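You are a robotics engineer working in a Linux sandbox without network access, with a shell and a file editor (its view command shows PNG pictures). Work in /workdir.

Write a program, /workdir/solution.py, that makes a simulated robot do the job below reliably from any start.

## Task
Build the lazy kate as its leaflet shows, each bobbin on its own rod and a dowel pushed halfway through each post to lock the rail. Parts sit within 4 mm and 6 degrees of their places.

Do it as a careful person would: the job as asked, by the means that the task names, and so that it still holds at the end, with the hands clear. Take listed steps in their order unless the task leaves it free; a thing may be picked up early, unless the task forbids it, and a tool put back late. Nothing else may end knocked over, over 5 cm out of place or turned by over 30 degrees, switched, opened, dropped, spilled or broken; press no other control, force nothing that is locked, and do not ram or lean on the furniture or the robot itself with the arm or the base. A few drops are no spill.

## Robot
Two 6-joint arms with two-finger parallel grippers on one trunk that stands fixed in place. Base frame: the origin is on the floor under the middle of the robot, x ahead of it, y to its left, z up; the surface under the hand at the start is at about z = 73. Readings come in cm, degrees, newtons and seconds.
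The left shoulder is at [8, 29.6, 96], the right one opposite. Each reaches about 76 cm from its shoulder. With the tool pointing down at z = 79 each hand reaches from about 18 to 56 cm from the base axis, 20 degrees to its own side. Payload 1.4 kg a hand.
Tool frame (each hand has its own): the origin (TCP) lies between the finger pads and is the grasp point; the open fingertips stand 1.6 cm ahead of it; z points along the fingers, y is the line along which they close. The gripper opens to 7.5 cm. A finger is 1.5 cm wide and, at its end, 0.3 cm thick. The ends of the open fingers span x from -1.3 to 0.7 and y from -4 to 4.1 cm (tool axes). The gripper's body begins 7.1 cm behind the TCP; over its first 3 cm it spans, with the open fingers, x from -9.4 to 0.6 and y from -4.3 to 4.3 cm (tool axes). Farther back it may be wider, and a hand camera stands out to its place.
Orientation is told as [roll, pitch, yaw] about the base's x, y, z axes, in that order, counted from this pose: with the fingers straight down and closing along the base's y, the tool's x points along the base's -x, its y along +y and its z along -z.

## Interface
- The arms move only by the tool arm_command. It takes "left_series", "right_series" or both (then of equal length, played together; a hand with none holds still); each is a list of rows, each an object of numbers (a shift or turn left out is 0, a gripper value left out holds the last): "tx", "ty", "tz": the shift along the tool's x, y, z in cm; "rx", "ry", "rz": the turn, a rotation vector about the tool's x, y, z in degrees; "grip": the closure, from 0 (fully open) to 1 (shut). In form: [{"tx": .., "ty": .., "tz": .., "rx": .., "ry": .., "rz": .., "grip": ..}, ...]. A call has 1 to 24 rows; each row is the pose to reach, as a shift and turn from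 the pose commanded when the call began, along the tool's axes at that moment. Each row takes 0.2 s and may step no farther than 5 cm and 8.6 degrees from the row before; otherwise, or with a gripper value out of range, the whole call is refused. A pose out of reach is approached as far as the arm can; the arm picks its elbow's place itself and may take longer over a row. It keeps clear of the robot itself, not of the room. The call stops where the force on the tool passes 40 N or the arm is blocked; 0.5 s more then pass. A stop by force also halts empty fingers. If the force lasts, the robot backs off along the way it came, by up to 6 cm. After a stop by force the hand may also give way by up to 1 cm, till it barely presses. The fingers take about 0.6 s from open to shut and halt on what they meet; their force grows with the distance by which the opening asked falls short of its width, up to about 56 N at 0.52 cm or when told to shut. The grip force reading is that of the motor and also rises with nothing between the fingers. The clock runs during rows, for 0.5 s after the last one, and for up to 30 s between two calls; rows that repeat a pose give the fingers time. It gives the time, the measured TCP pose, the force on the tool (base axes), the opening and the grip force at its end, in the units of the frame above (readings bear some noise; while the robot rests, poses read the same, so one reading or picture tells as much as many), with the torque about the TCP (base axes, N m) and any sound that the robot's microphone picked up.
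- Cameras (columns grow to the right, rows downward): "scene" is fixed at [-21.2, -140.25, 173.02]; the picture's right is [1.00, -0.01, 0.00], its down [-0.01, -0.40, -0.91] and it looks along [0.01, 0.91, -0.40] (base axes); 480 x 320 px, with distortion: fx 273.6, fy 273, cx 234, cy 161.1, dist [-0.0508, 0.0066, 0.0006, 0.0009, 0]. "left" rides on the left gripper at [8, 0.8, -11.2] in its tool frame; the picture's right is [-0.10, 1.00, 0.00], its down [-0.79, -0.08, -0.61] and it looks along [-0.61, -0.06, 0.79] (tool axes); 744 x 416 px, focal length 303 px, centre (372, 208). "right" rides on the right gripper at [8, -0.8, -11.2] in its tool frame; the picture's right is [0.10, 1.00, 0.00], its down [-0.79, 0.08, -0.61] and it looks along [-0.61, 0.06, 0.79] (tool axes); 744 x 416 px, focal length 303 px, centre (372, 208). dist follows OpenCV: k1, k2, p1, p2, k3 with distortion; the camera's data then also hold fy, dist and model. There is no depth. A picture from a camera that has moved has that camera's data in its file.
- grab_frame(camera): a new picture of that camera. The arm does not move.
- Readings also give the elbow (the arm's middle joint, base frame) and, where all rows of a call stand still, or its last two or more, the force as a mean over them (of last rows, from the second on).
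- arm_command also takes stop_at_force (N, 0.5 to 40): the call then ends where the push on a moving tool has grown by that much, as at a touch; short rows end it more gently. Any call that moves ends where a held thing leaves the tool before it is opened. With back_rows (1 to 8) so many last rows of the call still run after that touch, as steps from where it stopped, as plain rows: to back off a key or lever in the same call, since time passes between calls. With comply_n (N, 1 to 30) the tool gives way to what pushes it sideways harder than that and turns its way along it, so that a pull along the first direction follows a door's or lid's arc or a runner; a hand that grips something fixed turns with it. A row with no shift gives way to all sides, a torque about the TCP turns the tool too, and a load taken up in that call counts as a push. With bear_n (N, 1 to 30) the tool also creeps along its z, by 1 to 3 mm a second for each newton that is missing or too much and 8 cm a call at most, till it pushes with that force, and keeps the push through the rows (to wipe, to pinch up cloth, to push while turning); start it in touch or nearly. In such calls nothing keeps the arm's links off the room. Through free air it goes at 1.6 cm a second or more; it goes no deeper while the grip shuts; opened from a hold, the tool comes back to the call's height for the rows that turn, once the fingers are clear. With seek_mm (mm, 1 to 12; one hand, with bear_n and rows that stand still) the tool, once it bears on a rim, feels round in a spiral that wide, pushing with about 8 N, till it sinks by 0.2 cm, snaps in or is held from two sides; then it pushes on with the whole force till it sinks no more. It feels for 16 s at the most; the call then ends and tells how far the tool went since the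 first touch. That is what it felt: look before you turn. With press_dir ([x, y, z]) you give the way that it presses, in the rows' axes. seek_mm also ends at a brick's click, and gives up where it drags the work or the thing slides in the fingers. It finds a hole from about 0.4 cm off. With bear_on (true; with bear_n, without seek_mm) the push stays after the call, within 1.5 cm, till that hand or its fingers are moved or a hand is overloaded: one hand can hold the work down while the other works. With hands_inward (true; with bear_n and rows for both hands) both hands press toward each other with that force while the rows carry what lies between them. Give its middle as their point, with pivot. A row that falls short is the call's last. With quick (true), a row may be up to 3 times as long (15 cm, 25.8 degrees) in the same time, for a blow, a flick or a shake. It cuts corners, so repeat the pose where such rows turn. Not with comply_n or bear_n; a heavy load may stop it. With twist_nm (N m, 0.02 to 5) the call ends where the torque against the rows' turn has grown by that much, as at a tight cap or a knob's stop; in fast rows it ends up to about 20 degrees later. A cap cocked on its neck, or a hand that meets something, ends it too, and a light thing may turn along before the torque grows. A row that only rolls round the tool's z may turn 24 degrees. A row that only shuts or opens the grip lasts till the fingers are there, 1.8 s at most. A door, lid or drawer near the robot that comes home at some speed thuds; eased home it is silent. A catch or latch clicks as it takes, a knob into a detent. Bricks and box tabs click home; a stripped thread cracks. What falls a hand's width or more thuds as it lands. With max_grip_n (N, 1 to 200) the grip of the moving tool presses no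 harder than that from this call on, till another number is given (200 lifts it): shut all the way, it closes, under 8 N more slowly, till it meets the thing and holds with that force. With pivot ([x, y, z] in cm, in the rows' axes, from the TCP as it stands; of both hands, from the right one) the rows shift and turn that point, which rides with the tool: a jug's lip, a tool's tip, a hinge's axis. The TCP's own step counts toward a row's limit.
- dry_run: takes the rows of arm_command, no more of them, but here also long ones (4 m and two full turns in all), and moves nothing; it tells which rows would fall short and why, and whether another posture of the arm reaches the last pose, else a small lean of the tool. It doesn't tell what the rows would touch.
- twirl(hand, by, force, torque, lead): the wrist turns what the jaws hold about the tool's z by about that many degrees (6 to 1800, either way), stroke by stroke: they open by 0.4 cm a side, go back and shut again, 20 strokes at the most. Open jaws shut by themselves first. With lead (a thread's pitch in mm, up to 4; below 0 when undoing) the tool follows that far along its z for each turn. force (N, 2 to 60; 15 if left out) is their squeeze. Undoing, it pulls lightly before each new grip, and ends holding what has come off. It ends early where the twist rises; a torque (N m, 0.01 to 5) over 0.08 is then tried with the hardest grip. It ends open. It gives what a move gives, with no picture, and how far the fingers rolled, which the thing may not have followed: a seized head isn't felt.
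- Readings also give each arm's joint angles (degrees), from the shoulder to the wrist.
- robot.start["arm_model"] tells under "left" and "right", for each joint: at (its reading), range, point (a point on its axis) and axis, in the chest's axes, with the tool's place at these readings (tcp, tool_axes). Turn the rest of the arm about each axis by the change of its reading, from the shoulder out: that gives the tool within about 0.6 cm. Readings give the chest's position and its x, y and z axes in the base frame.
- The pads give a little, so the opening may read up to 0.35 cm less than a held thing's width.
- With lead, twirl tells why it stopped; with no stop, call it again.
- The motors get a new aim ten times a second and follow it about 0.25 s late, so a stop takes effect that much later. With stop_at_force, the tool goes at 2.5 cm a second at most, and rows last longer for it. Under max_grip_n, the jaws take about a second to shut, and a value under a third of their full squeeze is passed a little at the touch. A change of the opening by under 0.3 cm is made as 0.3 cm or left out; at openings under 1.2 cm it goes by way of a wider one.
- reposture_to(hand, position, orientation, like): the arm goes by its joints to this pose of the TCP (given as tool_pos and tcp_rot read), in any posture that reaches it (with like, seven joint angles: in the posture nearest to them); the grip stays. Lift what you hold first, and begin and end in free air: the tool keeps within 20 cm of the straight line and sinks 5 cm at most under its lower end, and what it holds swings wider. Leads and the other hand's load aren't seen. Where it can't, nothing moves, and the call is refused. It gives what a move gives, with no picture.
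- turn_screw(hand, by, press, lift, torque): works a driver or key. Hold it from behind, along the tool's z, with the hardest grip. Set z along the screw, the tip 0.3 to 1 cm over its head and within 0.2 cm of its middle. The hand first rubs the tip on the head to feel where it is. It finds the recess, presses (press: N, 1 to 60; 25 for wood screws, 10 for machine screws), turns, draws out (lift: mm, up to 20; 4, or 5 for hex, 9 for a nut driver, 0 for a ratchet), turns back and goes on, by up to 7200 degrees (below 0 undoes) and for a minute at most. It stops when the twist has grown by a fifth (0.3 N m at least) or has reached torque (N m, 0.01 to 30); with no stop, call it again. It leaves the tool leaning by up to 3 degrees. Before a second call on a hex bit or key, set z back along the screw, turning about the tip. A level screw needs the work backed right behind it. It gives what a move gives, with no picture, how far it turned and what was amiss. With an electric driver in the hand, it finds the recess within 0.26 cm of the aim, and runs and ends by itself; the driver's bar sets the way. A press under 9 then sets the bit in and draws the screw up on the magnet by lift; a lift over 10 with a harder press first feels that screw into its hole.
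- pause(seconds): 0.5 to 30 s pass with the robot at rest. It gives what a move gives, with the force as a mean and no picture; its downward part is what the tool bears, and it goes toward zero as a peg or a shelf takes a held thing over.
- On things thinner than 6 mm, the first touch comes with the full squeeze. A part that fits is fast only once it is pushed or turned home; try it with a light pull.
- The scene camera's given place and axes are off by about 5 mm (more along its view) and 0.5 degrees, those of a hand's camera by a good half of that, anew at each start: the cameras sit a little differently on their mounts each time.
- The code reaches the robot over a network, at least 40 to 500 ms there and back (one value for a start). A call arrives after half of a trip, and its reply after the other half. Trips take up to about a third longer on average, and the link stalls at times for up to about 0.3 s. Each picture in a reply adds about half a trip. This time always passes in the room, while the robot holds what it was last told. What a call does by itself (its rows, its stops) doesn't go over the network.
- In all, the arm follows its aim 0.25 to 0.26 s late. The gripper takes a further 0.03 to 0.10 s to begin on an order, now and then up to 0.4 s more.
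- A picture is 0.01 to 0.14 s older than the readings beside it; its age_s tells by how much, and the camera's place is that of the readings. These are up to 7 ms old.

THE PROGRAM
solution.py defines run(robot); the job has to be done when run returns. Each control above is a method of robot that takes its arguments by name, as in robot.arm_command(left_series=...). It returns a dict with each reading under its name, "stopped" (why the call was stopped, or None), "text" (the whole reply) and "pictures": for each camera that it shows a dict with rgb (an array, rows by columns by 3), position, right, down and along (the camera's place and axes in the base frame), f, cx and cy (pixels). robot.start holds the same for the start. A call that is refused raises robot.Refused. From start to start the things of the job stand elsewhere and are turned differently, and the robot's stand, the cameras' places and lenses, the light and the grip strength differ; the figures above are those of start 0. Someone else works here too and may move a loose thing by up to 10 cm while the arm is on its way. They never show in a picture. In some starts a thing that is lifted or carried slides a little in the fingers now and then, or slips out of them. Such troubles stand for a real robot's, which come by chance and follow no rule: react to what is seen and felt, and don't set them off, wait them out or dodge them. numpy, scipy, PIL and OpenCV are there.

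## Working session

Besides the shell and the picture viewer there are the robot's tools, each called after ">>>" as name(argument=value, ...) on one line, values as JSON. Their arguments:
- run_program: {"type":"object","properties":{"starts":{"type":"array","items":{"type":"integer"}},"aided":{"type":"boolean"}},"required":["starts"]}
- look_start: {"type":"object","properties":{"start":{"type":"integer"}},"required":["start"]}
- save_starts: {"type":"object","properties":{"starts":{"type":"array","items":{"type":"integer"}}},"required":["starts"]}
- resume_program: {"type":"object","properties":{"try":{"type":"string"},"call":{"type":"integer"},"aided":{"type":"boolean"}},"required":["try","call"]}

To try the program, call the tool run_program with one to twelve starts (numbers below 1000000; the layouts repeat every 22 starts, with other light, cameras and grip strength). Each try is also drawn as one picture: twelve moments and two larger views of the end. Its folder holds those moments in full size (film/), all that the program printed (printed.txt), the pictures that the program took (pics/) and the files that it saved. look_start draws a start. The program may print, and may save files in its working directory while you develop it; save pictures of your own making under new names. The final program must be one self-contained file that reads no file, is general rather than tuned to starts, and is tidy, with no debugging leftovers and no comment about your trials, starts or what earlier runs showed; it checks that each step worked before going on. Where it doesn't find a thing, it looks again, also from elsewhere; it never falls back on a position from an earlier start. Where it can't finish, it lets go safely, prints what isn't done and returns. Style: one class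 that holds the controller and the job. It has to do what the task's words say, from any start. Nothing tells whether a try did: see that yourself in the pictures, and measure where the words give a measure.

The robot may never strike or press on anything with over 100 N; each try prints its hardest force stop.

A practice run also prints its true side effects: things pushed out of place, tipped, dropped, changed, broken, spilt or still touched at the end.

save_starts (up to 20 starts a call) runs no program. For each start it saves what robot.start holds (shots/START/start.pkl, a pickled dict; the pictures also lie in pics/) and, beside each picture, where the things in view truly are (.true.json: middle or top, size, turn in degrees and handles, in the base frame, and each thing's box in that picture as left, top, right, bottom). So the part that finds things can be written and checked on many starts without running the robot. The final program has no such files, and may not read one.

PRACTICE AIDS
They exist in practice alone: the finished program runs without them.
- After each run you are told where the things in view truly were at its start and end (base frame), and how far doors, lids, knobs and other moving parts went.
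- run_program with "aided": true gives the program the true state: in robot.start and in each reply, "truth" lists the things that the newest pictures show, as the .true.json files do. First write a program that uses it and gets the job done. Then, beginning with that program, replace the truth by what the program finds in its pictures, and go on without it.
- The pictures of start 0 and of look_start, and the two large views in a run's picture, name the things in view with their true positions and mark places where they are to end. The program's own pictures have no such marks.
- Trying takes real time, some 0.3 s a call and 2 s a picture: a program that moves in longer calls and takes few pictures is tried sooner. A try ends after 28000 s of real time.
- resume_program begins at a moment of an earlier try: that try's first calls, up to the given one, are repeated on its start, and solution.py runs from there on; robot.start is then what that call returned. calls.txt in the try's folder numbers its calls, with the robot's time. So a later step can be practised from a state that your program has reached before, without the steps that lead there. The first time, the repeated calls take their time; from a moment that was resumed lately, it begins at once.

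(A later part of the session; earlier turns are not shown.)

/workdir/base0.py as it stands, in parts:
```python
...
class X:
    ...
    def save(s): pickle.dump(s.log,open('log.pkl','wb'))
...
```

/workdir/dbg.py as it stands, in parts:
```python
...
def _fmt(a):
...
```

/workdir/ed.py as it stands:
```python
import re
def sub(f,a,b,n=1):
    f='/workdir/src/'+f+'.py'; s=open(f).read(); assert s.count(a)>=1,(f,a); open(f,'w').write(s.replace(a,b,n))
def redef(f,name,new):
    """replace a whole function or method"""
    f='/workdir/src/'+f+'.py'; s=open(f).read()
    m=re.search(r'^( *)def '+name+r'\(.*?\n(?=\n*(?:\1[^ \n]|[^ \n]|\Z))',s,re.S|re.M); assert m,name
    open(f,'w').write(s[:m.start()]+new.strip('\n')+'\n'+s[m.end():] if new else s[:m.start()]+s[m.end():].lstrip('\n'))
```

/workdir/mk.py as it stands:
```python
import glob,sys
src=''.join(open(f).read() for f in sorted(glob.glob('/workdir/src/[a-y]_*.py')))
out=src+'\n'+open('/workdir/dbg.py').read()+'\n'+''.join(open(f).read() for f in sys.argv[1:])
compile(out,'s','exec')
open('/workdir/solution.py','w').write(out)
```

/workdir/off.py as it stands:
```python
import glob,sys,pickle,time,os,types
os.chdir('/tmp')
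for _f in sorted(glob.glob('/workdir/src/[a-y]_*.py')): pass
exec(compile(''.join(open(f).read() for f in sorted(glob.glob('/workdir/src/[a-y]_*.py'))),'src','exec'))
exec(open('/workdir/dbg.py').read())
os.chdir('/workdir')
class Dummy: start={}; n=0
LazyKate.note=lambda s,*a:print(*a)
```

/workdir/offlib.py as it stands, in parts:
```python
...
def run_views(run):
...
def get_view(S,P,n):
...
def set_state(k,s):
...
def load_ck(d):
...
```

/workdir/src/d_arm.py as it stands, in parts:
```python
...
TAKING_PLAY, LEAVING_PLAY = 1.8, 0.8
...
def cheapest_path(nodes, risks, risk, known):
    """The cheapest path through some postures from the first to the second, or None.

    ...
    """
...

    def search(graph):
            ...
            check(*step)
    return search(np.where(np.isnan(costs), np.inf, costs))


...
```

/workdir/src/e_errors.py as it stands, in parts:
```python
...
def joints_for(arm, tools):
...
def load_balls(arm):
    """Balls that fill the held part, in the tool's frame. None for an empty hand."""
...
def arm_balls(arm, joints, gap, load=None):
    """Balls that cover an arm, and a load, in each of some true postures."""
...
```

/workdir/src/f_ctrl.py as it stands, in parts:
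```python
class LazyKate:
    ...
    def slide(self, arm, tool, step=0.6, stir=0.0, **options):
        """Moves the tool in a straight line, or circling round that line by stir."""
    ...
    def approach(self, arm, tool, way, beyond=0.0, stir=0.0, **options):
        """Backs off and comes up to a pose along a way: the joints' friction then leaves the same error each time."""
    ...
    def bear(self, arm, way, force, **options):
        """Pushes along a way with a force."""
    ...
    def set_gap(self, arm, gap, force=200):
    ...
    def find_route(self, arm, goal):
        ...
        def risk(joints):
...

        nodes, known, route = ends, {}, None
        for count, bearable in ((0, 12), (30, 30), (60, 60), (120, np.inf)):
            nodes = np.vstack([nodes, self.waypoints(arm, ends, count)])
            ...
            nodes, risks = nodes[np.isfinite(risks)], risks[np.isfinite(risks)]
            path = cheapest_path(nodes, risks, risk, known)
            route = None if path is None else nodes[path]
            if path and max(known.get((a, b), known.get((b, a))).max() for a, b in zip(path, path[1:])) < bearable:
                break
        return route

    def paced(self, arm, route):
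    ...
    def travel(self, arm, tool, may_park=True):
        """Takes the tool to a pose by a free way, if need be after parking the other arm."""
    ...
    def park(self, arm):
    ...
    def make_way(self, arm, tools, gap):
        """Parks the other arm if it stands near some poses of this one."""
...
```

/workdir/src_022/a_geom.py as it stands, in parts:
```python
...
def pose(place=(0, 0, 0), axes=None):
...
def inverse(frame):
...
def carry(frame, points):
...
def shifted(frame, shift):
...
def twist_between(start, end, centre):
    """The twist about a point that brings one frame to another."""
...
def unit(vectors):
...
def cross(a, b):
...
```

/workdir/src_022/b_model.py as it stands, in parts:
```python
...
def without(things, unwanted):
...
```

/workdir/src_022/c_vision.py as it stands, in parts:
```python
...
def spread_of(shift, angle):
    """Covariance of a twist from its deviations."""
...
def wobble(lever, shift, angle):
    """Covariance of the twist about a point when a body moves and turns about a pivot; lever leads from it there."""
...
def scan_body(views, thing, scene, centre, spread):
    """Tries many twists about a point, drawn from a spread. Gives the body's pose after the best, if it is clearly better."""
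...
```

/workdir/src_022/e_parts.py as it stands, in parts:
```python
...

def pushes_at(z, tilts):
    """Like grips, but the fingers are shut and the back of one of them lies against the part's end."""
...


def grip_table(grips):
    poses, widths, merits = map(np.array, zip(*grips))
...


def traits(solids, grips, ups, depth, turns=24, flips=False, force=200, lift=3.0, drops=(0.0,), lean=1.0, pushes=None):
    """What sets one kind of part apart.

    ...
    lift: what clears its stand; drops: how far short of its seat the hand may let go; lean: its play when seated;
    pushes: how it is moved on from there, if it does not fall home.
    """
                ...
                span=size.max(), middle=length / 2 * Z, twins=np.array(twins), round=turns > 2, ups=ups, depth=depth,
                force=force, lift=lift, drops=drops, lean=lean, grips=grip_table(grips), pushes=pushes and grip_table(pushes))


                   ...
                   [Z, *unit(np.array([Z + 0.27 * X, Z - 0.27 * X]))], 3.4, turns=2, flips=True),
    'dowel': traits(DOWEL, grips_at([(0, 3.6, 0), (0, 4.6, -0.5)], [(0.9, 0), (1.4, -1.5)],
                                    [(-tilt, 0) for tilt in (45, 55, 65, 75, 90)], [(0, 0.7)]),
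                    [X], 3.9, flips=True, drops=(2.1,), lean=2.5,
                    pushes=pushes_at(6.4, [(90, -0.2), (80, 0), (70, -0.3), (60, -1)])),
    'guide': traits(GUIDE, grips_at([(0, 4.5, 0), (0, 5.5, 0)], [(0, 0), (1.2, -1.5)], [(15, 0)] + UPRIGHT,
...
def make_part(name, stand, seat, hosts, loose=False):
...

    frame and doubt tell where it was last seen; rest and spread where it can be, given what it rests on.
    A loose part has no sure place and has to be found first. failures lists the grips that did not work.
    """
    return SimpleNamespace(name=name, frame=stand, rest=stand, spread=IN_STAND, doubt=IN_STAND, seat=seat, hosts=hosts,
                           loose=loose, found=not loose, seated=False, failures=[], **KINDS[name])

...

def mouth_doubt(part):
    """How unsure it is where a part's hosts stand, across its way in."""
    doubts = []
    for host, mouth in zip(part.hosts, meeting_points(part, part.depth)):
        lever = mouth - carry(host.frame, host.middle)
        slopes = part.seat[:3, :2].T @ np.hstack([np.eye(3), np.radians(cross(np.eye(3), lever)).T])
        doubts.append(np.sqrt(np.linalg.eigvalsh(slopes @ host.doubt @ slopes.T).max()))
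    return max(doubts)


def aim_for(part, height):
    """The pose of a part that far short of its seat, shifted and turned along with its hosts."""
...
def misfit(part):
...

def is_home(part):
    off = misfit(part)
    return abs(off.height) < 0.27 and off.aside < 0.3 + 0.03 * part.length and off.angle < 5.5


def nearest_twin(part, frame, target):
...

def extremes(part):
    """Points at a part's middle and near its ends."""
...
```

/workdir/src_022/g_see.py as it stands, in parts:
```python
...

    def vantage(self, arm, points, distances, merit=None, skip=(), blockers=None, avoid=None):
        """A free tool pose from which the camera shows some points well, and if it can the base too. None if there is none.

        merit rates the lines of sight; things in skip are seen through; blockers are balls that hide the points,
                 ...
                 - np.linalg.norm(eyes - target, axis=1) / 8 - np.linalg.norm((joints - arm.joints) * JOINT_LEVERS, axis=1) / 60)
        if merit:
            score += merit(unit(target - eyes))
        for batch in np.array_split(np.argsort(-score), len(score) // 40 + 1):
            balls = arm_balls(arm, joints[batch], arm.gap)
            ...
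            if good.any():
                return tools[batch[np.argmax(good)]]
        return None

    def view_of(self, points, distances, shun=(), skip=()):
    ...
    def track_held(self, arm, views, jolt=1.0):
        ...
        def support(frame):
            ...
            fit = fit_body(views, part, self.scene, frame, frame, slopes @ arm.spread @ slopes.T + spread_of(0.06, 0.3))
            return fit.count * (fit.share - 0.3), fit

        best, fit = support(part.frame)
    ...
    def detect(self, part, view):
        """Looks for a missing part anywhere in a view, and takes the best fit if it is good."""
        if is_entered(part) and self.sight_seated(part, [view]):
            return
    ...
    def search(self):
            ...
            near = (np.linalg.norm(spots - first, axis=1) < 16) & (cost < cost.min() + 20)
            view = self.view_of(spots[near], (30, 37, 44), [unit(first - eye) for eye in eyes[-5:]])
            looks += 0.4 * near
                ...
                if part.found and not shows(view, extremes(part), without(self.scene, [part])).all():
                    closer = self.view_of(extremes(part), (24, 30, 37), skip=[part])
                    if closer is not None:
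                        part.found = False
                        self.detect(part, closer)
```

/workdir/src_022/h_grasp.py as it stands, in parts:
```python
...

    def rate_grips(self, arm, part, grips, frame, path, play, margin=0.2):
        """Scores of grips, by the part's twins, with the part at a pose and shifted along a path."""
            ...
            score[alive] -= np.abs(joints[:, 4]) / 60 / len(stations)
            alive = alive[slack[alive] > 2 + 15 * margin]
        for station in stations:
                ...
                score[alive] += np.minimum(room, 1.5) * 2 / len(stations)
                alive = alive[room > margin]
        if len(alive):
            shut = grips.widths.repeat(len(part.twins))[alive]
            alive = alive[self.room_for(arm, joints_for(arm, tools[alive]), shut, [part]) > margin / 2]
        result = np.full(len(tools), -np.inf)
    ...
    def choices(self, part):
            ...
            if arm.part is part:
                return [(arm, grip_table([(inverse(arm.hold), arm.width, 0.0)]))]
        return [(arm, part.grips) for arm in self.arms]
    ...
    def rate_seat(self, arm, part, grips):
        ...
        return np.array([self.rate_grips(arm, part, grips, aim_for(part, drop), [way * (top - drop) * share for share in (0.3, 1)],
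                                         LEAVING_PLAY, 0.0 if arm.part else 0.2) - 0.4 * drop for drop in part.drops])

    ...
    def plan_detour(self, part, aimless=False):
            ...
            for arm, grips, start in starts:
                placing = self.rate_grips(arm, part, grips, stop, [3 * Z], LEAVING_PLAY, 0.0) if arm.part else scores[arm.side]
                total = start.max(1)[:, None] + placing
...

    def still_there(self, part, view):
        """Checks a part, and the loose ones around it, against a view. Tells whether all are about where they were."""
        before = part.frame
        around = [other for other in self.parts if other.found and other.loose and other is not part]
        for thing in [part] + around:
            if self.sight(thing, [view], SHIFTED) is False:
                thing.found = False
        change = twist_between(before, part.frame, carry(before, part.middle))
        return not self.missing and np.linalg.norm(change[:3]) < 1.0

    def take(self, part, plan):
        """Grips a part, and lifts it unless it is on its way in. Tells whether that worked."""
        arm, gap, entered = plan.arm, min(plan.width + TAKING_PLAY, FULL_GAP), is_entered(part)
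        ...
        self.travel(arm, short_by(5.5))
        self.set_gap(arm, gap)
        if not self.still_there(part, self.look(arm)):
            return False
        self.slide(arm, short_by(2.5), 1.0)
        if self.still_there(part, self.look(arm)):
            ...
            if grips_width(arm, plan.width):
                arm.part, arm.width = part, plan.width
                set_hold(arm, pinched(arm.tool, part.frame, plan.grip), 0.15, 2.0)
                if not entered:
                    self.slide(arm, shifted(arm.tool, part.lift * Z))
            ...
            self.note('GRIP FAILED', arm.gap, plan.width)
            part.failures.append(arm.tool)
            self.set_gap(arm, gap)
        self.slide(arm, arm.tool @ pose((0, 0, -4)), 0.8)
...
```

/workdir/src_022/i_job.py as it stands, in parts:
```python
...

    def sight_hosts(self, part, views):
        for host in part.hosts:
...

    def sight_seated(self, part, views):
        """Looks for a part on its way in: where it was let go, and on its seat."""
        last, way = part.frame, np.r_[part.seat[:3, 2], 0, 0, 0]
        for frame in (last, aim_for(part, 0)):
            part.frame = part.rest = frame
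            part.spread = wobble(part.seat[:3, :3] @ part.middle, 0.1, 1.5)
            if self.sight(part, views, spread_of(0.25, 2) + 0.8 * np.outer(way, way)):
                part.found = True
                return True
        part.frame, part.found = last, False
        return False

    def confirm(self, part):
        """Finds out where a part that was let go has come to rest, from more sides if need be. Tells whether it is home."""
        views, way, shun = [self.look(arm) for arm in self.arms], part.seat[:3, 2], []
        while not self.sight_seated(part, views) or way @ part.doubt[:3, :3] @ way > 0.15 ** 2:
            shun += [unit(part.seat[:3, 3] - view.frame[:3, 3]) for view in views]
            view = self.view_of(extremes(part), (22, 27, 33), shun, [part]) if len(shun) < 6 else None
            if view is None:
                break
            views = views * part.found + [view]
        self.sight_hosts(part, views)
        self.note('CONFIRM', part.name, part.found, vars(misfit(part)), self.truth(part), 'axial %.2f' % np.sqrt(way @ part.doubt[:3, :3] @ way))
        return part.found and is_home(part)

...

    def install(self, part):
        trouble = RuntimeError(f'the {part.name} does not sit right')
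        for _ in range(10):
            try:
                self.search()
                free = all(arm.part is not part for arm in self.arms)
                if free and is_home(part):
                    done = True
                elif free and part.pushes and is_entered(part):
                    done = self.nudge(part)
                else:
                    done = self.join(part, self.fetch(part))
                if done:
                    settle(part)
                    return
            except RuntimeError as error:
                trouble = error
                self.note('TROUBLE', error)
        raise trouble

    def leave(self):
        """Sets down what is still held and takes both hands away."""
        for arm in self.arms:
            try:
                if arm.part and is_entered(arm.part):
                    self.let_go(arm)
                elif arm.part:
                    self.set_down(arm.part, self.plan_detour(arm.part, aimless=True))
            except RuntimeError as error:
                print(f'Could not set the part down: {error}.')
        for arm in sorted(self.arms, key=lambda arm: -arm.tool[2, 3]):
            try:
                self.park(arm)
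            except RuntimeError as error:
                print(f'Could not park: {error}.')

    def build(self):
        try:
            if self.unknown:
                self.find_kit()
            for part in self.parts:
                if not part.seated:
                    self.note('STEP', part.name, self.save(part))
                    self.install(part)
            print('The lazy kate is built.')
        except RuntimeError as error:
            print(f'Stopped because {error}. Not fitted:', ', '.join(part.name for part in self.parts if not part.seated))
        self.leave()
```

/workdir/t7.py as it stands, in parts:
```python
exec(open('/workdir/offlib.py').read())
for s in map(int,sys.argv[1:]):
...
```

```bash
cd /workdir && cat > /tmp/e1.py <<'E'
exec(open('/workdir/ed.py').read())
# routes
sub('d_arm','"""The cheapest path through some postures from the first to the second, or None.','"""The cheapest path through some postures from the first to the second, or None, and its greatest risk.')
sub('d_arm',"""    return search(np.where(np.isnan(costs), np.inf, costs))
""","""    path = search(np.where(np.isnan(costs), np.inf, costs))
    return path, (costs - lengths - 5)[path[:-1], path[1:]].max() if path else np.inf
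""")
sub('f_ctrl',"""        nodes, known, route = ends, {}, None
""","""        nodes, known, path = ends, {}, None
""")
sub('f_ctrl',"""            path = cheapest_path(nodes, risks, risk, known)
            route = None if path is None else nodes[path]
            if path and max(known.get((a, b), known.get((b, a))).max() for a, b in zip(path, path[1:])) < bearable:
                break
        return route
""","""            path, worst = cheapest_path(nodes, risks, risk, known)
            if worst < bearable:
                break
        self.note('route', arm.side, count, round(worst, 1), path and len(path))
        return nodes[path] if path else None
""")
# parts
redef('e_parts','pushes_at','')
redef('e_parts','grip_table','''
def grip_table(grips, margin=0.2, slack=5.0):
    """Grips as arrays, with the room in cm and in degrees of a joint that they must leave."""
    poses, widths, merits = map(np.array, zip(*grips))
    return SimpleNamespace(poses=poses, widths=widths, merits=merits, margin=margin, slack=slack)
''')
sub('e_parts',"lean=1.0, pushes=None):","lean=1.0, through=False):")
sub('e_parts',"pushes: how it is moved on from there, if it does not fall home.","through: it has no stop and does not fall home, but stays where it is pushed.")
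sub('e_parts',"grips=grip_table(grips), pushes=pushes and grip_table(pushes))","through=through, grips=grip_table(grips))")
sub('e_parts',"[(0, 3.6, 0), (0, 4.6, -0.5)]","[(0, 3.6, 0), (0, 4.6, -0.5), (0, 5.6, -0.5)]")
sub('e_parts',"""drops=(2.1,), lean=2.5,
                    pushes=pushes_at(6.4, [(90, -0.2), (80, 0), (70, -0.3), (60, -1)])),""","drops=(0.0, 2.0, 2.4, 2.8), lean=2.5, through=True),")
sub('e_parts',"seated=False, failures=[], **","seated=False, failures=[], alarms=0, **")
sub('e_parts',"failures lists the grips that did not work.","failures lists the grips that did not work,\n    and alarms counts how often it seemed to be gone while a hand went for its neighbour.")
redef('e_parts','mouth_doubt','''
def mouth_doubt(part):
    """How unsure it is where a part's hosts stand, as a vector across its way in."""
    doubts = []
    for host, mouth in zip(part.hosts, meeting_points(part, part.depth)):
        lever = mouth - carry(host.frame, host.middle)
        slopes = part.seat[:3, :2].T @ np.hstack([np.eye(3), np.radians(cross(np.eye(3), lever)).T])
        squares, ways = np.linalg.eigh(slopes @ host.doubt @ slopes.T)
        doubts.append(part.seat[:3, :2] @ ways[:, 1] * np.sqrt(squares[1]))
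    return max(doubts, key=np.linalg.norm)
''')
redef('e_parts','is_home','''
def is_home(part):
    off = misfit(part)
    return (-0.27 if part.through else -0.5) < off.height < 0.27 and off.aside < 0.3 + 0.03 * part.length and off.angle < 5.5
''')
sub('e_parts','''def extremes(''','''def support_of(fit):
    return fit.count * (fit.share - 0.3)


def novelty(shun):
    """A merit of lines of sight: steep, and along none of some others."""
    return lambda rays: -sum(3 * np.exp(-(np.linalg.norm(rays - ray, axis=1) / 0.3) ** 2) for ray in shun) - 2 * rays[:, 2]


def crossing(way, other):
    """A merit of lines of sight: square to another one, when both are seen along a way."""
    return lambda rays: 5 * np.linalg.norm(cross(unit(cross(rays, way)), unit(cross(other, way))), axis=1)


def extremes(''')
# seeing
sub('g_see','''"""A free tool pose from which the camera shows some points well, and if it can the base too. None if there is none.
''','''"""A free tool pose from which the camera shows some points well, and if it can the base too, with its score.
''')
sub('g_see',"merit=None, skip=(), blockers","merit, skip=(), blockers")
sub('g_see',"""        if merit:
            score += merit(unit(target - eyes))
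""","""        score += merit(unit(target - eyes)) - np.linalg.norm(carry(arm.foot, arm.linkage.foot) - target) / 15
""")
sub('g_see',"""                return tools[batch[np.argmax(good)]]
        return None
""","""                best = batch[np.argmax(good)]
                return SimpleNamespace(arm=arm, tool=tools[best], score=score[best])
        return None
""")
redef('g_see','view_of','''
    def view_of(self, points, distances, merit, skip=()):
        """A view of some points by the free hand that can show them best. None if neither can."""
        places = [self.vantage(arm, points, distances, merit, skip) for arm in self.arms if not arm.part]
        best = max(filter(None, places), key=lambda place: place.score, default=None)
        if best is None:
            return None
        self.travel(best.arm, best.tool)
        return self.look(best.arm)
''')
sub('g_see',"""            return fit.count * (fit.share - 0.3), fit
""","""            return support_of(fit), fit
""")
sub('g_see',"[unit(first - eye) for eye in eyes[-5:]])","novelty([unit(first - eye) for eye in eyes[-5:]]))")
sub('g_see',"""                    closer = self.view_of(extremes(part), (24, 30, 37), skip=[part])
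                    if closer is not None:
                        part.found = False
                        self.detect(part, closer)
""","""                    closer = self.view_of(extremes(part), (24, 30, 37), novelty([]), [part])
                    if closer is not None and self.sight(part, [closer], SHIFTED) is False:
                        part.found = False
                        self.detect(part, closer)
""")
# grasping
sub('h_grasp',"path, play, margin=0.2):","path, play):")
sub('h_grasp',"slack[alive] > 2 + 15 * margin]","slack[alive] > grips.slack]")
sub('h_grasp',"room > margin]","room > grips.margin]")
sub('h_grasp',"> margin / 2]","> grips.margin - 0.1]")
sub('h_grasp',"grip_table([(inverse(arm.hold), arm.width, 0.0)])","grip_table([(inverse(arm.hold), arm.width, 0.0)], -0.15, 1.5)")
sub('h_grasp',"LEAVING_PLAY, 0.0 if arm.part else 0.2) - 0.4","LEAVING_PLAY) - 0.4")
sub('h_grasp',"self.rate_grips(arm, part, grips, stop, [3 * Z], LEAVING_PLAY, 0.0) if arm.part else scores[arm.side]",
  "(self.rate_grips(arm, part, grips, shifted(stop, 0.3 * Z), [3 * Z], LEAVING_PLAY) if arm.part\n                           else scores[arm.side])")
redef('h_grasp','still_there','''
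    def still_there(self, part, view):
        """Checks a part, and the loose ones next to it, against a view. Tells whether all are about where they were."""
        before, middle = part.frame, carry(part.frame, part.middle)
        if self.sight(part, [view], SHIFTED) is False:
            part.found = False
        for other in without(self.parts, [part]):
            near = np.linalg.norm(carry(other.frame, other.middle) - middle) < 12 + other.span / 2
            if near and other.found and other.loose and other.alarms < 3 and self.sight(other, [view], SHIFTED) is False:
                other.found, other.alarms = False, other.alarms + 1
        return not self.missing and np.linalg.norm(twist_between(before, part.frame, middle)[:3]) < 1.0
''')
sub('h_grasp',"""        self.set_gap(arm, gap)
        if not self.still_there(part, self.look(arm)):
""","""        self.set_gap(arm, gap)
        part.failures.append(short_by(0))
        if not self.still_there(part, self.look(arm)):
""")
sub('h_grasp',"""                arm.part, arm.width = part, plan.width
""","""                arm.part, arm.width = part, plan.width
                part.failures.pop()
""")
sub('h_grasp',"""            part.failures.append(arm.tool)
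""","")
# job
redef('i_job','watch','''
    def watch(self, arm, part, tools):
        """Puts the other hand's camera where it sees the joint from the side while this arm goes through some poses."""
        joints, way, mouths = joints_for(arm, np.array(tools)), part.seat[:3, 2], meeting_points(part, part.depth)
        rises = (0.1, 1, 3) if part.hosts[0] is self.base or part.through else (0.3, 2, -2, -4, -6)
        place = self.vantage(self.other(arm), [mouth + way * rise for mouth in mouths for rise in rises], (22, 26, 31, 36),
                             crossing(way, mouths.mean(0) - (tools[0] @ arm.camera)[:3, 3]),
                             [part] + without(part.hosts, [self.base]), arm_balls(arm, joints, arm.gap + 1).reshape(-1, 4),
                             arm_balls(arm, joints, arm.gap + 1, load_balls(arm)).reshape(-1, 4))
        if place:
            self.travel(place.arm, place.tool)
''')
redef('i_job','sight_hosts','''
    def sight_hosts(self, part, views, steady=False):
        """Corrects the poses of a part's hosts. steady tells that nothing has touched them since they were surveyed."""
        for host in part.hosts:
            if host is self.base:
                self.sight(host, views)
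                continue
            if steady:
                fit = self.fit_resting(host, views, host.frame, host.frame, host.doubt + wobble(host.middle, 0.01, 0.1))
                self.note('steady', host.name, round(fit.share, 2), fit.count, twist_between(host.frame, fit.frame, carry(host.frame, host.length * Z)))
                if verdict(host, fit):
                    host.frame = fit.frame
                if verdict(host, fit) is not False:
                    continue
            self.sight(host, views, wobble(host.middle, 0.05, (2.5, 2.5, 0.5)))

    def survey(self, part):
        """Views a part's hosts from more and more sides, until it is sure where their mouths are."""
        for arm in self.arms:
            if arm.part:
                self.park(arm)
        for host in part.hosts:
            host.doubt = host.spread
        points = [carry(host.frame, share * host.length * Z) for host in part.hosts for share in (0.45, 0.75, 1)]
        views = [self.look(arm) for arm in self.arms]
        while True:
            self.sight_hosts(part, views)
            doubt = mouth_doubt(part)
            self.note('SURVEY', len(views), doubt, self.truth(part.hosts[0]))
            if np.linalg.norm(doubt) < 0.035 or len(views) > 5:
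                return
            view = self.view_of(points, (20, 25, 31), crossing(part.seat[:3, 2], doubt), part.hosts)
            if view is None:
                return
            views.append(view)
''')
redef('i_job','observe','''
    def observe(self, arm, jolt=1.0, steady=False):
        """Updates the held part and its hosts by both cameras."""
        views = [self.look(arm), self.look(self.other(arm))]
        self.track_held(arm, views, jolt)
        self.sight_hosts(arm.part, views, steady)
        self.note('OFF', vars(misfit(arm.part)), self.truth(arm.part), '| host', self.truth(arm.part.hosts[0]), 'doubt', mouth_doubt(arm.part))
''')
redef('i_job','study','')
redef('i_job','enter','''
    def enter(self, arm, part, aim, stir):
        """Lines the held part up with its hosts and starts it in, circling by stir."""
        way, in_base = -part.seat[:3, 2], part.hosts[0] is self.base
        for attempt in range(3 if in_base or part.through else 1):
            self.approach(arm, aim(part.depth + 1.8), way, stop_at_force=15)
            self.observe(arm, 1.0, not attempt)
            for _ in range(5):
                self.approach(arm, aim(part.depth + 0.55), way, stop_at_force=15)
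                self.observe(arm, 0.2, not attempt)
                error = cross(aim(part.depth + 0.55)[:3, 3] - arm.tool[:3, 3], way)
                self.note('ERR', error)
                if np.linalg.norm(error) < 0.12:
                    break
            self.approach(arm, aim(part.depth), way, 1.0, stir, stop_at_force=12)
            self.observe(arm)
            if in_base and not is_entered(part):
                self.bear(arm, way, 12, seek_mm=4)
                self.observe(arm)
            if is_entered(part):
                return
        self.slide(arm, shifted(arm.tool, -3 * way))
        raise RuntimeError(f'the {part.name} does not go in')
''')
sub('i_job','''    def sight_seated(''','''    def push_through(self, arm, part, plan):
        """Slides the held part on through its host. It is straightened first and kept circling, so that it does not jam."""
        seat = aim_for(part, 0) @ plan.twin
        for attempt in range(5):
            for height, stir in ((misfit(part).height, 0.0), (plan.drop, 0.12 + 0.03 * attempt)):
                self.slide(arm, seat @ inverse(plan.twin) @ pose(height * Z) @ plan.twin @ inverse(arm.hold), 0.3, stir,
                           stop_at_force=12)
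                self.observe(arm)
                if host_lean(part) < 1.5:
                    seat = aim_for(part, 0) @ plan.twin
            if abs(misfit(part).height - plan.drop) < (0.5 if plan.drop else 0.19) and host_lean(part) < 2:
                return

    def sight_seated(''')
sub('i_job',"""        seat = aim_for(part, 0) @ plan.twin
        for attempt""","""        seat = aim_for(part, 0)
        for attempt""")
sub('i_job',"""seat @ inverse(plan.twin) @ pose(height * Z) @ plan.twin @ inverse(arm.hold), 0.3, stir,
                           stop_at_force=12)""","seat @ pose(height * Z) @ plan.twin @ inverse(arm.hold), 0.3, stir, stop_at_force=12)")
sub('i_job',"""                    seat = aim_for(part, 0) @ plan.twin
""","""                    seat = aim_for(part, 0)
""")
redef('i_job','sight_seated','''
    def sight_seated(self, part, views):
        """Looks for a part all along its way in, but first where it was let go and on its seat."""
        last, way = part.frame, part.seat[:3, 2]
        along = np.outer(np.r_[way, 0, 0, 0], np.r_[way, 0, 0, 0])
        spread = wobble(part.seat[:3, :3] @ part.middle, 0.1, 1.5) + spread_of(0.12, 1) + 0.2 * along
        fits = []
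        for frame in (last, aim_for(part, 0)):
            part.frame = frame
            start = scan_body(views, part, self.scene, carry(frame, part.middle), spread_of(0.25, 2) + 0.8 * along)
            fits.append(self.fit_resting(part, views, frame if start is None else start, frame, spread))
        best = max(fits, key=support_of)
        part.frame = best.frame
        frames = [shifted(best.frame, way * (height - misfit(part).height))
                  for height in np.arange(-2.4 * part.through, part.depth, 0.6)]
        other = max((self.fit_resting(part, views, frame, frame, spread) for frame in frames), key=support_of)
        self.note('seated', part.name, [(round(fit.share, 2), fit.count, round(float(way @ (fit.frame - part.seat)[:3, 3]), 2)) for fit in fits + [other]])
        if support_of(other) > 1.15 * support_of(best) + 3:
            best = other
        part.found = bool(verdict(part, best))
        part.frame = part.rest = best.frame if part.found else last
        part.spread, part.doubt = spread, best.spread
        return part.found
''')
sub('i_job',"(22, 27, 33), shun, [part])","(22, 27, 33), novelty(shun), [part])")
redef('i_job','join','''
    def join(self, part, plan, stir):
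        """Puts the held part on its seat, or as near as this grip allows, and lets go. Tells whether it is home."""
        arm = plan.arm

        def aim(height):
            return aim_for(part, height) @ plan.twin @ inverse(arm.hold)

        top = misfit(part).height if is_entered(part) else part.depth + 2.5
        tools = [aim(height) for height in np.linspace(top, plan.drop, 4)]
        self.make_way(arm, tools, arm.gap + 1)
        if not is_entered(part):
            self.travel(arm, tools[0])
        self.watch(arm, part, tools + [tools[-1] @ pose((0, 0, -5))])
        if not is_entered(part):
            self.enter(arm, part, aim, stir)
        if part.through:
            self.push_through(arm, part, plan)
        else:
            self.push_home(arm, part, aim, plan.drop)
        self.let_go(arm)
        part.loose = False
        if plan.drop and not part.through:
            part.frame = aim_for(part, 0) @ plan.twin
        return self.confirm(part)
''')
redef('i_job','nudge','')
redef('i_job','install','''
    def install(self, part):
        """Brings a part home, from wherever it is now."""
        trouble = RuntimeError(f'the {part.name} does not sit right')
        for attempt in range(14):
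            try:
                self.search()
                if not is_entered(part) and part.hosts[0] is not self.base:
                    self.survey(part)
                home = is_home(part) and all(arm.part is not part for arm in self.arms)
                if home or self.join(part, self.fetch(part), 0.2 * (part.through or attempt > 1)):
                    settle(part)
                    return
            except RuntimeError as error:
                trouble = error
                self.note('TROUBLE', error)
        raise trouble
''')
redef('i_job','leave','''
    def leave(self):
        """Sets down what is still held and takes both hands away."""
        for arm in self.arms:
            for attempt in range(4):
                try:
                    if arm.part and (is_entered(arm.part) or attempt > 2):
                        self.let_go(arm)
                    elif arm.part:
                        self.set_down(arm.part, self.plan_detour(arm.part, aimless=True))
                except RuntimeError as error:
                    print(f'Could not set the part down: {error}.')
        for arm in 2 * sorted(self.arms, key=lambda arm: -arm.tool[2, 3]):
            try:
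                self.park(arm)
            except RuntimeError as error:
                print(f'Could not park: {error}.')
''')
redef('i_job','build','''
    def build(self):
        """Follows the leaflet step by step, and then checks the parts that a hand may have brushed since."""
        try:
            if self.unknown:
                self.find_kit()
            for part in self.parts:
                if not part.seated:
                    self.note('STEP', part.name, self.save(part))
                    self.install(part)
            self.note('STEP', 'inspection', self.save(part))
            for part in self.parts[-5:-1]:
                if self.confirm(part):
                    settle(part)
                else:
                    part.seated = False
                    self.install(part)
            print('The lazy kate is built.')
        except RuntimeError as error:
            print(f'Stopped because {error}. Not fitted:', ', '.join(part.name for part in self.parts if not part.seated))
        finally:
            self.leave()
''')
E
python /tmp/e1.py && python mk.py && python t7.py 0 2 10 && sed -i 's/STEP|PUSH/STEP|SURVEY/' lg
```

```text
== 0 [46.5  8.  73.9]
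  post: l 9.6 d0.0 [tilt 40 head 0 > tilt 40 head 0] (0.0s)
  post: l 9.9 d0.0 [tilt 30 head 0 > tilt 30 head 0] (0.0s)
  rod: l 10.3 d0.0 [tilt 50 head 0 > tilt 50 head -30] (0.1s)
  rod: l 10.4 d0.0 [tilt 40 head 15 > tilt 40 head -30] (0.1s)
  rod: l 9.8 d0.0 [tilt 50 head 15 > tilt 50 head 15] (0.1s)
  washer: l 6.6 d6 [tilt 25 head 0 > tilt 25 head -75] (0.2s)
  washer: l 7.1 d3 [tilt 45 head 60 > tilt 45 head -15] (0.2s)
  washer: l 6.5 d5 [tilt 15 head 30 > tilt 15 head -75] (0.2s)
  yellow bobbin: r 9.6 d0.1 [tilt 45 head 0 > tilt 45 head 60] (0.2s)
  blue bobbin: r 9.2 d1.0 [tilt 45 head 15 > tilt 45 head 75] (0.2s)
  red bobbin: r 9.1 d1.0 [tilt 55 head 15 > tilt 55 head 60] (0.2s)
  rail: l 8.1 d0.0 [tilt 30 head -90 > tilt 30 head -90] (0.0s)
  dowel: r 8.2 d2.8 [tilt 25 head 0 > tilt 29 head 29] r 8.2 d0.0 [tilt 35 head -0 > tilt 35 head -0] (0.6s)
  dowel: r 8.0 d2.8 [tilt 25 head 0 > tilt 50 head 57] l 8.6 d0.0 [tilt 35 head 0 > tilt 35 head -0] (0.6s)
  peg: r 7.9 d0.0 [tilt 50 head 0 > tilt 50 head 15] (0.1s)
  guide: r 9.3 d0.0 [tilt 50 head 0 > tilt 50 head 0] (0.0s)
no truth peg
== 2 [41.5 -2.  73.9]
  post: l 9.1 d0.0 [tilt 50 head 0 > tilt 50 head 0] (0.0s)
  post: l 9.9 d0.0 [tilt 30 head 0 > tilt 30 head 0] (0.0s)
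  rod: l 10.3 d0.0 [tilt 50 head -15 > tilt 50 head -45] (0.1s)
  rod: l 10.4 d0.0 [tilt 40 head 0 > tilt 40 head -45] (0.1s)
  rod: l 9.6 d0.0 [tilt 50 head 0 > tilt 50 head 15] (0.1s)
  washer: r 6.0 d6 [tilt 25 head 60 > tilt 25 head 90] (0.2s)
  washer: r 7.5 d3 [tilt 45 head 75 > tilt 45 head 15] (0.3s)
  washer: l 6.9 d5 [tilt 15 head 15 > tilt 15 head -75] (0.2s)
  yellow bobbin: r 8.7 d0.1 [tilt 15 head 81 > tilt 75 head 15] (0.2s)
  blue bobbin: r 9.4 d0.1 [tilt 25 head 45 > tilt 25 head 60] (0.2s)
  red bobbin: r 9.9 d0.1 [tilt 35 head -15 > tilt 35 head 60] (0.2s)
  rail: l 8.6 d0.0 [tilt 30 head -75 > tilt 30 head -90] (0.1s)
  dowel: r 6.0 d2.8 [tilt 0 head 0 > tilt 30 head 90] r 8.4 d0.0 [tilt 35 head 0 > tilt 35 head -0] (0.6s)
  dowel: r 6.3 d2.4 [tilt 0 head 0 > tilt 30 head 90] l 8.2 d0.0 [tilt 35 head 0 > tilt 35 head -0] (0.6s)
  peg: r 7.1 d0.0 [tilt 50 head -75 > tilt 50 head 15] (0.1s)
  guide: r 9.2 d0.0 [tilt 50 head 0 > tilt 50 head 0] (0.1s)
== 10 [46.5 -2.  73.9]
  post: l 8.6 d0.0 [tilt 60 head 0 > tilt 60 head 0] (0.0s)
  post: l 9.9 d0.0 [tilt 30 head 0 > tilt 30 head 0] (0.0s)
  rod: l 10.3 d0.0 [tilt 50 head -15 > tilt 50 head -45] (0.1s)
  rod: l 10.3 d0.0 [tilt 40 head 0 > tilt 40 head -45] (0.1s)
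  rod: l 9.6 d0.0 [tilt 50 head 0 > tilt 50 head 15] (0.1s)
  washer: r 6.0 d5 [tilt 45 head 45 > tilt 45 head -15] (0.2s)
  washer: r 7.0 d3 [tilt 45 head 60 > tilt 45 head 15] (0.3s)
  washer: l 6.0 d5 [tilt 15 head 15 > tilt 15 head -75] (0.2s)
  yellow bobbin: l 9.5 d0.1 [tilt 45 head -45 > tilt 45 head -15] (0.2s)
  blue bobbin: r 9.4 d0.1 [tilt 35 head 0 > tilt 35 head 75] (0.2s)
  red bobbin: r 9.3 d0.1 [tilt 45 head -60 > tilt 45 head 60] (0.2s)
  rail: r 7.9 d0.0 [tilt 30 head 110 > tilt 30 head 90] (0.1s)
  dowel: r 8.2 d2.8 [tilt 25 head 0 > tilt 29 head 29] r 8.4 d0.0 [tilt 35 head -0 > tilt 35 head -0] (0.6s)
  dowel: r 8.2 d2.8 [tilt 25 head 0 > tilt 38 head 47] l 8.3 d0.0 [tilt 35 head 0 > tilt 35 head -0] (0.7s)
  peg: r 8.1 d0.0 [tilt 50 head 0 > tilt 50 head 15] (0.1s)
  guide: r 9.3 d0.0 [tilt 50 head 0 > tilt 50 head 0] (0.0s)
```

```bash
cd /workdir && sed -i 's/drops=(0.0, 2.0, 2.4, 2.8)/drops=(0.0, 2.0, 2.3)/' src/e_parts.py && python t7.py $(seq 0 21) | grep "dowel\|FAIL\|DETOUR" | cut -c1-170; cat > t14.py <<'E'
# offline check of sight_seated at every CONFIRM of a run
exec(open('/workdir/offlib.py').read())
import re
for run in sys.argv[2:]:
    d,S,P=run_views(run); k=load_ck(d); idx=-1
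    for line in open(d+'/notes.txt'):
        if ' STEP ' in line: idx+=1
        if ' CONFIRM ' in line and re.search(sys.argv[1],line):
            n=int(line[1:line.index(']')]); ss=[s for s in S if s['n']<=n][-2:]
            if ss[0]['n']!=n-1: continue
            set_state(k,ss[0]); views=[]
            for s in ss:
                v,_=get_view(S,P,s['n']); v.arm=k.left if s['side']=='left' else k.right; views.append(v)
            p=k.parts[idx]; t0=time.process_time(); print(line.strip()[:170]); k.sight_seated(p,views); print('    ->',p.found,carry(p.frame,p.middle),_fmt(vars(misfit(p))),'axial %.2f'%np.sqrt(p.seat[:3,2]@p.doubt[:3,:3]@p.seat[:3,2]),'%.1fs'%(time.process_time()-t0))
E
```

```text
  dowel: r 8.2 d2.3 [tilt 25 head 0 > tilt 29 head 29] r 8.2 d0.0 [tilt 35 head -0 > tilt 35 head -0] (0.5s)
  dowel: l 7.7 d2.3 [tilt 29 head -29 > tilt 25 head -0] l 8.6 d0.0 [tilt 35 head -0 > tilt 35 head -0] (0.5s)
  dowel: r 8.2 d2.3 [tilt 25 head 0 > tilt 29 head 29] r 8.3 d0.0 [tilt 35 head -0 > tilt 35 head -0] (0.5s)
  dowel: r 8.2 d2.3 [tilt 25 head 0 > tilt 38 head 47] l 8.4 d0.0 [tilt 35 head 0 > tilt 35 head -0] (0.5s)
  dowel: r 6.0 d2.0 [tilt 0 head 0 > tilt 30 head 90] r 8.3 d0.0 [tilt 35 head 0 > tilt 35 head -0] (0.4s)
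  dowel: r 6.3 d2.3 [tilt 0 head 0 > tilt 30 head 90] l 8.2 d0.0 [tilt 35 head 0 > tilt 35 head -0] (0.5s)
  dowel: r 8.2 d2.3 [tilt 25 head 0 > tilt 29 head 29] r 8.2 d0.0 [tilt 35 head -0 > tilt 35 head -0] (0.4s)
  dowel: l 7.7 d2.3 [tilt 29 head -29 > tilt 25 head -0] l 8.6 d0.0 [tilt 35 head -0 > tilt 35 head -0] (0.5s)
  dowel: r 6.2 d2.0 [tilt 0 head 0 > tilt 30 head 90] r 8.1 d0.0 [tilt 35 head 0 > tilt 35 head -0] (0.4s)
  dowel: l 5.2 d2.0 [tilt 30 head -90 > tilt 30 head -90] l 8.5 d0.0 [tilt 35 head 0 > tilt 35 head 0] (0.5s)
  dowel: r 8.2 d2.3 [tilt 25 head 0 > tilt 29 head 29] r 8.4 d0.0 [tilt 35 head -0 > tilt 35 head -0] (0.4s)
  dowel: r 8.2 d2.3 [tilt 25 head 0 > tilt 38 head 47] l 8.3 d0.0 [tilt 35 head 0 > tilt 35 head -0] (0.5s)
  dowel: r 6.0 d2.0 [tilt 0 head 0 > tilt 30 head 90] r 8.3 d0.0 [tilt 35 head 0 > tilt 35 head -0] (0.5s)
  dowel: r 6.3 d2.3 [tilt 0 head 0 > tilt 30 head 90] l 8.2 d0.0 [tilt 35 head 0 > tilt 35 head -0] (0.5s)
  dowel: r 8.2 d2.3 [tilt 25 head 0 > tilt 29 head 29] r 8.3 d0.0 [tilt 35 head -0 > tilt 35 head -0] (0.5s)
  dowel: r 8.2 d2.3 [tilt 25 head 0 > tilt 38 head 47] l 8.4 d0.0 [tilt 35 head 0 > tilt 35 head -0] (0.5s)
  red bobbin: DETOUR(r 12.2 to [  0.   -36.     2.79] z[-0.5  -0.87  0.  ]) r 8.6 d0.1 [tilt 45 head 60 > tilt 45 head 60] (1.0s)
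  dowel: r 8.2 d2.3 [tilt 25 head 0 > tilt 25 head 0] r 8.5 d0.0 [tilt 35 head 0 > tilt 35 head 0] (0.5s)
  dowel: r 8.2 d2.3 [tilt 25 head 0 > tilt 29 head 29] l 8.2 d0.0 [tilt 35 head -0 > tilt 35 head -0] (0.4s)
  dowel: r 6.2 d2.0 [tilt 0 head 0 > tilt 30 head 90] r 8.2 d0.0 [tilt 35 head 0 > tilt 35 head -0] (0.4s)
  dowel: l 4.9 d2.0 [tilt 45 head -90 > tilt 30 head -90] l 8.3 d0.0 [tilt 35 head 0 > tilt 35 head -0] (0.5s)
  dowel: r 8.2 d2.3 [tilt 25 head 0 > tilt 29 head 29] r 8.4 d0.0 [tilt 35 head -0 > tilt 35 head -0] (0.5s)
  dowel: r 8.2 d2.3 [tilt 25 head 0 > tilt 38 head 47] l 8.3 d0.0 [tilt 35 head 0 > tilt 35 head -0] (0.5s)
  rail: DETOUR(r 10.3 to [  0.  -36.    0.6] z[0. 0. 1.]) r 3.6 d0.0 [tilt 30 head 90 > tilt 30 head 90] (0.2s)
  dowel: r 8.2 d2.3 [tilt 25 head 0 > tilt 29 head 29] r 8.2 d0.0 [tilt 35 head -0 > tilt 35 head -0] (0.4s)
  dowel: l 7.7 d2.3 [tilt 29 head -29 > tilt 25 head -0] l 8.6 d0.0 [tilt 35 head -0 > tilt 35 head -0] (0.5s)
  dowel: r 8.1 d2.3 [tilt 15 head 0 > tilt 21 head 44] l 8.1 d0.0 [tilt 35 head -0 > tilt 35 head -0] (0.4s)
  dowel: l 7.9 d2.3 [tilt 21 head -44 > tilt 15 head 0] l 8.7 d0.0 [tilt 35 head -0 > tilt 35 head -0] (0.4s)
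  dowel: r 8.2 d2.3 [tilt 25 head 0 > tilt 29 head 29] r 8.3 d0.0 [tilt 35 head -0 > tilt 35 head -0] (0.5s)
  dowel: r 8.2 d2.3 [tilt 25 head 0 > tilt 38 head 47] l 8.4 d0.0 [tilt 35 head 0 > tilt 35 head -0] (0.5s)
  dowel: r 5.6 d2.0 [tilt 0 head 0 > tilt 30 head 90] r 8.4 d0.0 [tilt 35 head 0 > tilt 35 head -0] (0.5s)
  dowel: r 6.3 d2.0 [tilt 0 head 0 > tilt 30 head 90] l 8.1 d0.0 [tilt 35 head 0 > tilt 35 head -0] (0.5s)
  dowel: r 8.2 d2.3 [tilt 25 head 0 > tilt 29 head 29] r 8.4 d0.0 [tilt 35 head -0 > tilt 35 head -0] (0.5s)
  dowel: r 8.2 d2.3 [tilt 25 head 0 > tilt 38 head 47] l 8.3 d0.0 [tilt 35 head 0 > tilt 35 head -0] (0.5s)
  dowel: r 8.2 d2.3 [tilt 25 head 0 > tilt 29 head 29] r 8.4 d0.0 [tilt 35 head -0 > tilt 35 head -0] (0.5s)
  dowel: r 8.2 d2.3 [tilt 25 head 0 > tilt 38 head 47] l 8.3 d0.0 [tilt 35 head 0 > tilt 35 head -0] (0.5s)
  dowel: r 6.2 d2.0 [tilt 0 head 0 > tilt 30 head 90] r 8.1 d0.0 [tilt 35 head 0 > tilt 35 head -0] (0.4s)
  dowel: l 5.2 d2.0 [tilt 30 head -90 > tilt 30 head -90] l 8.5 d0.0 [tilt 35 head 0 > tilt 35 head 0] (0.5s)
  dowel: r 8.2 d2.3 [tilt 25 head 0 > tilt 29 head 29] r 8.3 d0.0 [tilt 35 head -0 > tilt 35 head -0] (0.5s)
  dowel: r 8.2 d2.3 [tilt 25 head 0 > tilt 38 head 47] l 8.4 d0.0 [tilt 35 head 0 > tilt 35 head -0] (0.5s)
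  dowel: r 8.2 d2.3 [tilt 25 head 0 > tilt 29 head 29] r 8.4 d0.0 [tilt 35 head -0 > tilt 35 head -0] (0.4s)
  dowel: r 8.2 d2.3 [tilt 25 head 0 > tilt 38 head 47] l 8.3 d0.0 [tilt 35 head 0 > tilt 35 head -0] (0.4s)
  dowel: r 8.2 d2.3 [tilt 25 head 0 > tilt 29 head 29] r 8.2 d0.0 [tilt 35 head -0 > tilt 35 head -0] (0.4s)
  dowel: l 7.7 d2.3 [tilt 29 head -29 > tilt 25 head -0] l 8.6 d0.0 [tilt 35 head -0 > tilt 35 head -0] (0.4s)
  dowel: r 8.2 d2.3 [tilt 25 head 0 > tilt 29 head 29] r 8.3 d0.0 [tilt 35 head -0 > tilt 35 head -0] (0.5s)
  dowel: r 8.2 d2.3 [tilt 25 head 0 > tilt 38 head 47] l 8.4 d0.0 [tilt 35 head 0 > tilt 35 head -0] (0.5s)
```

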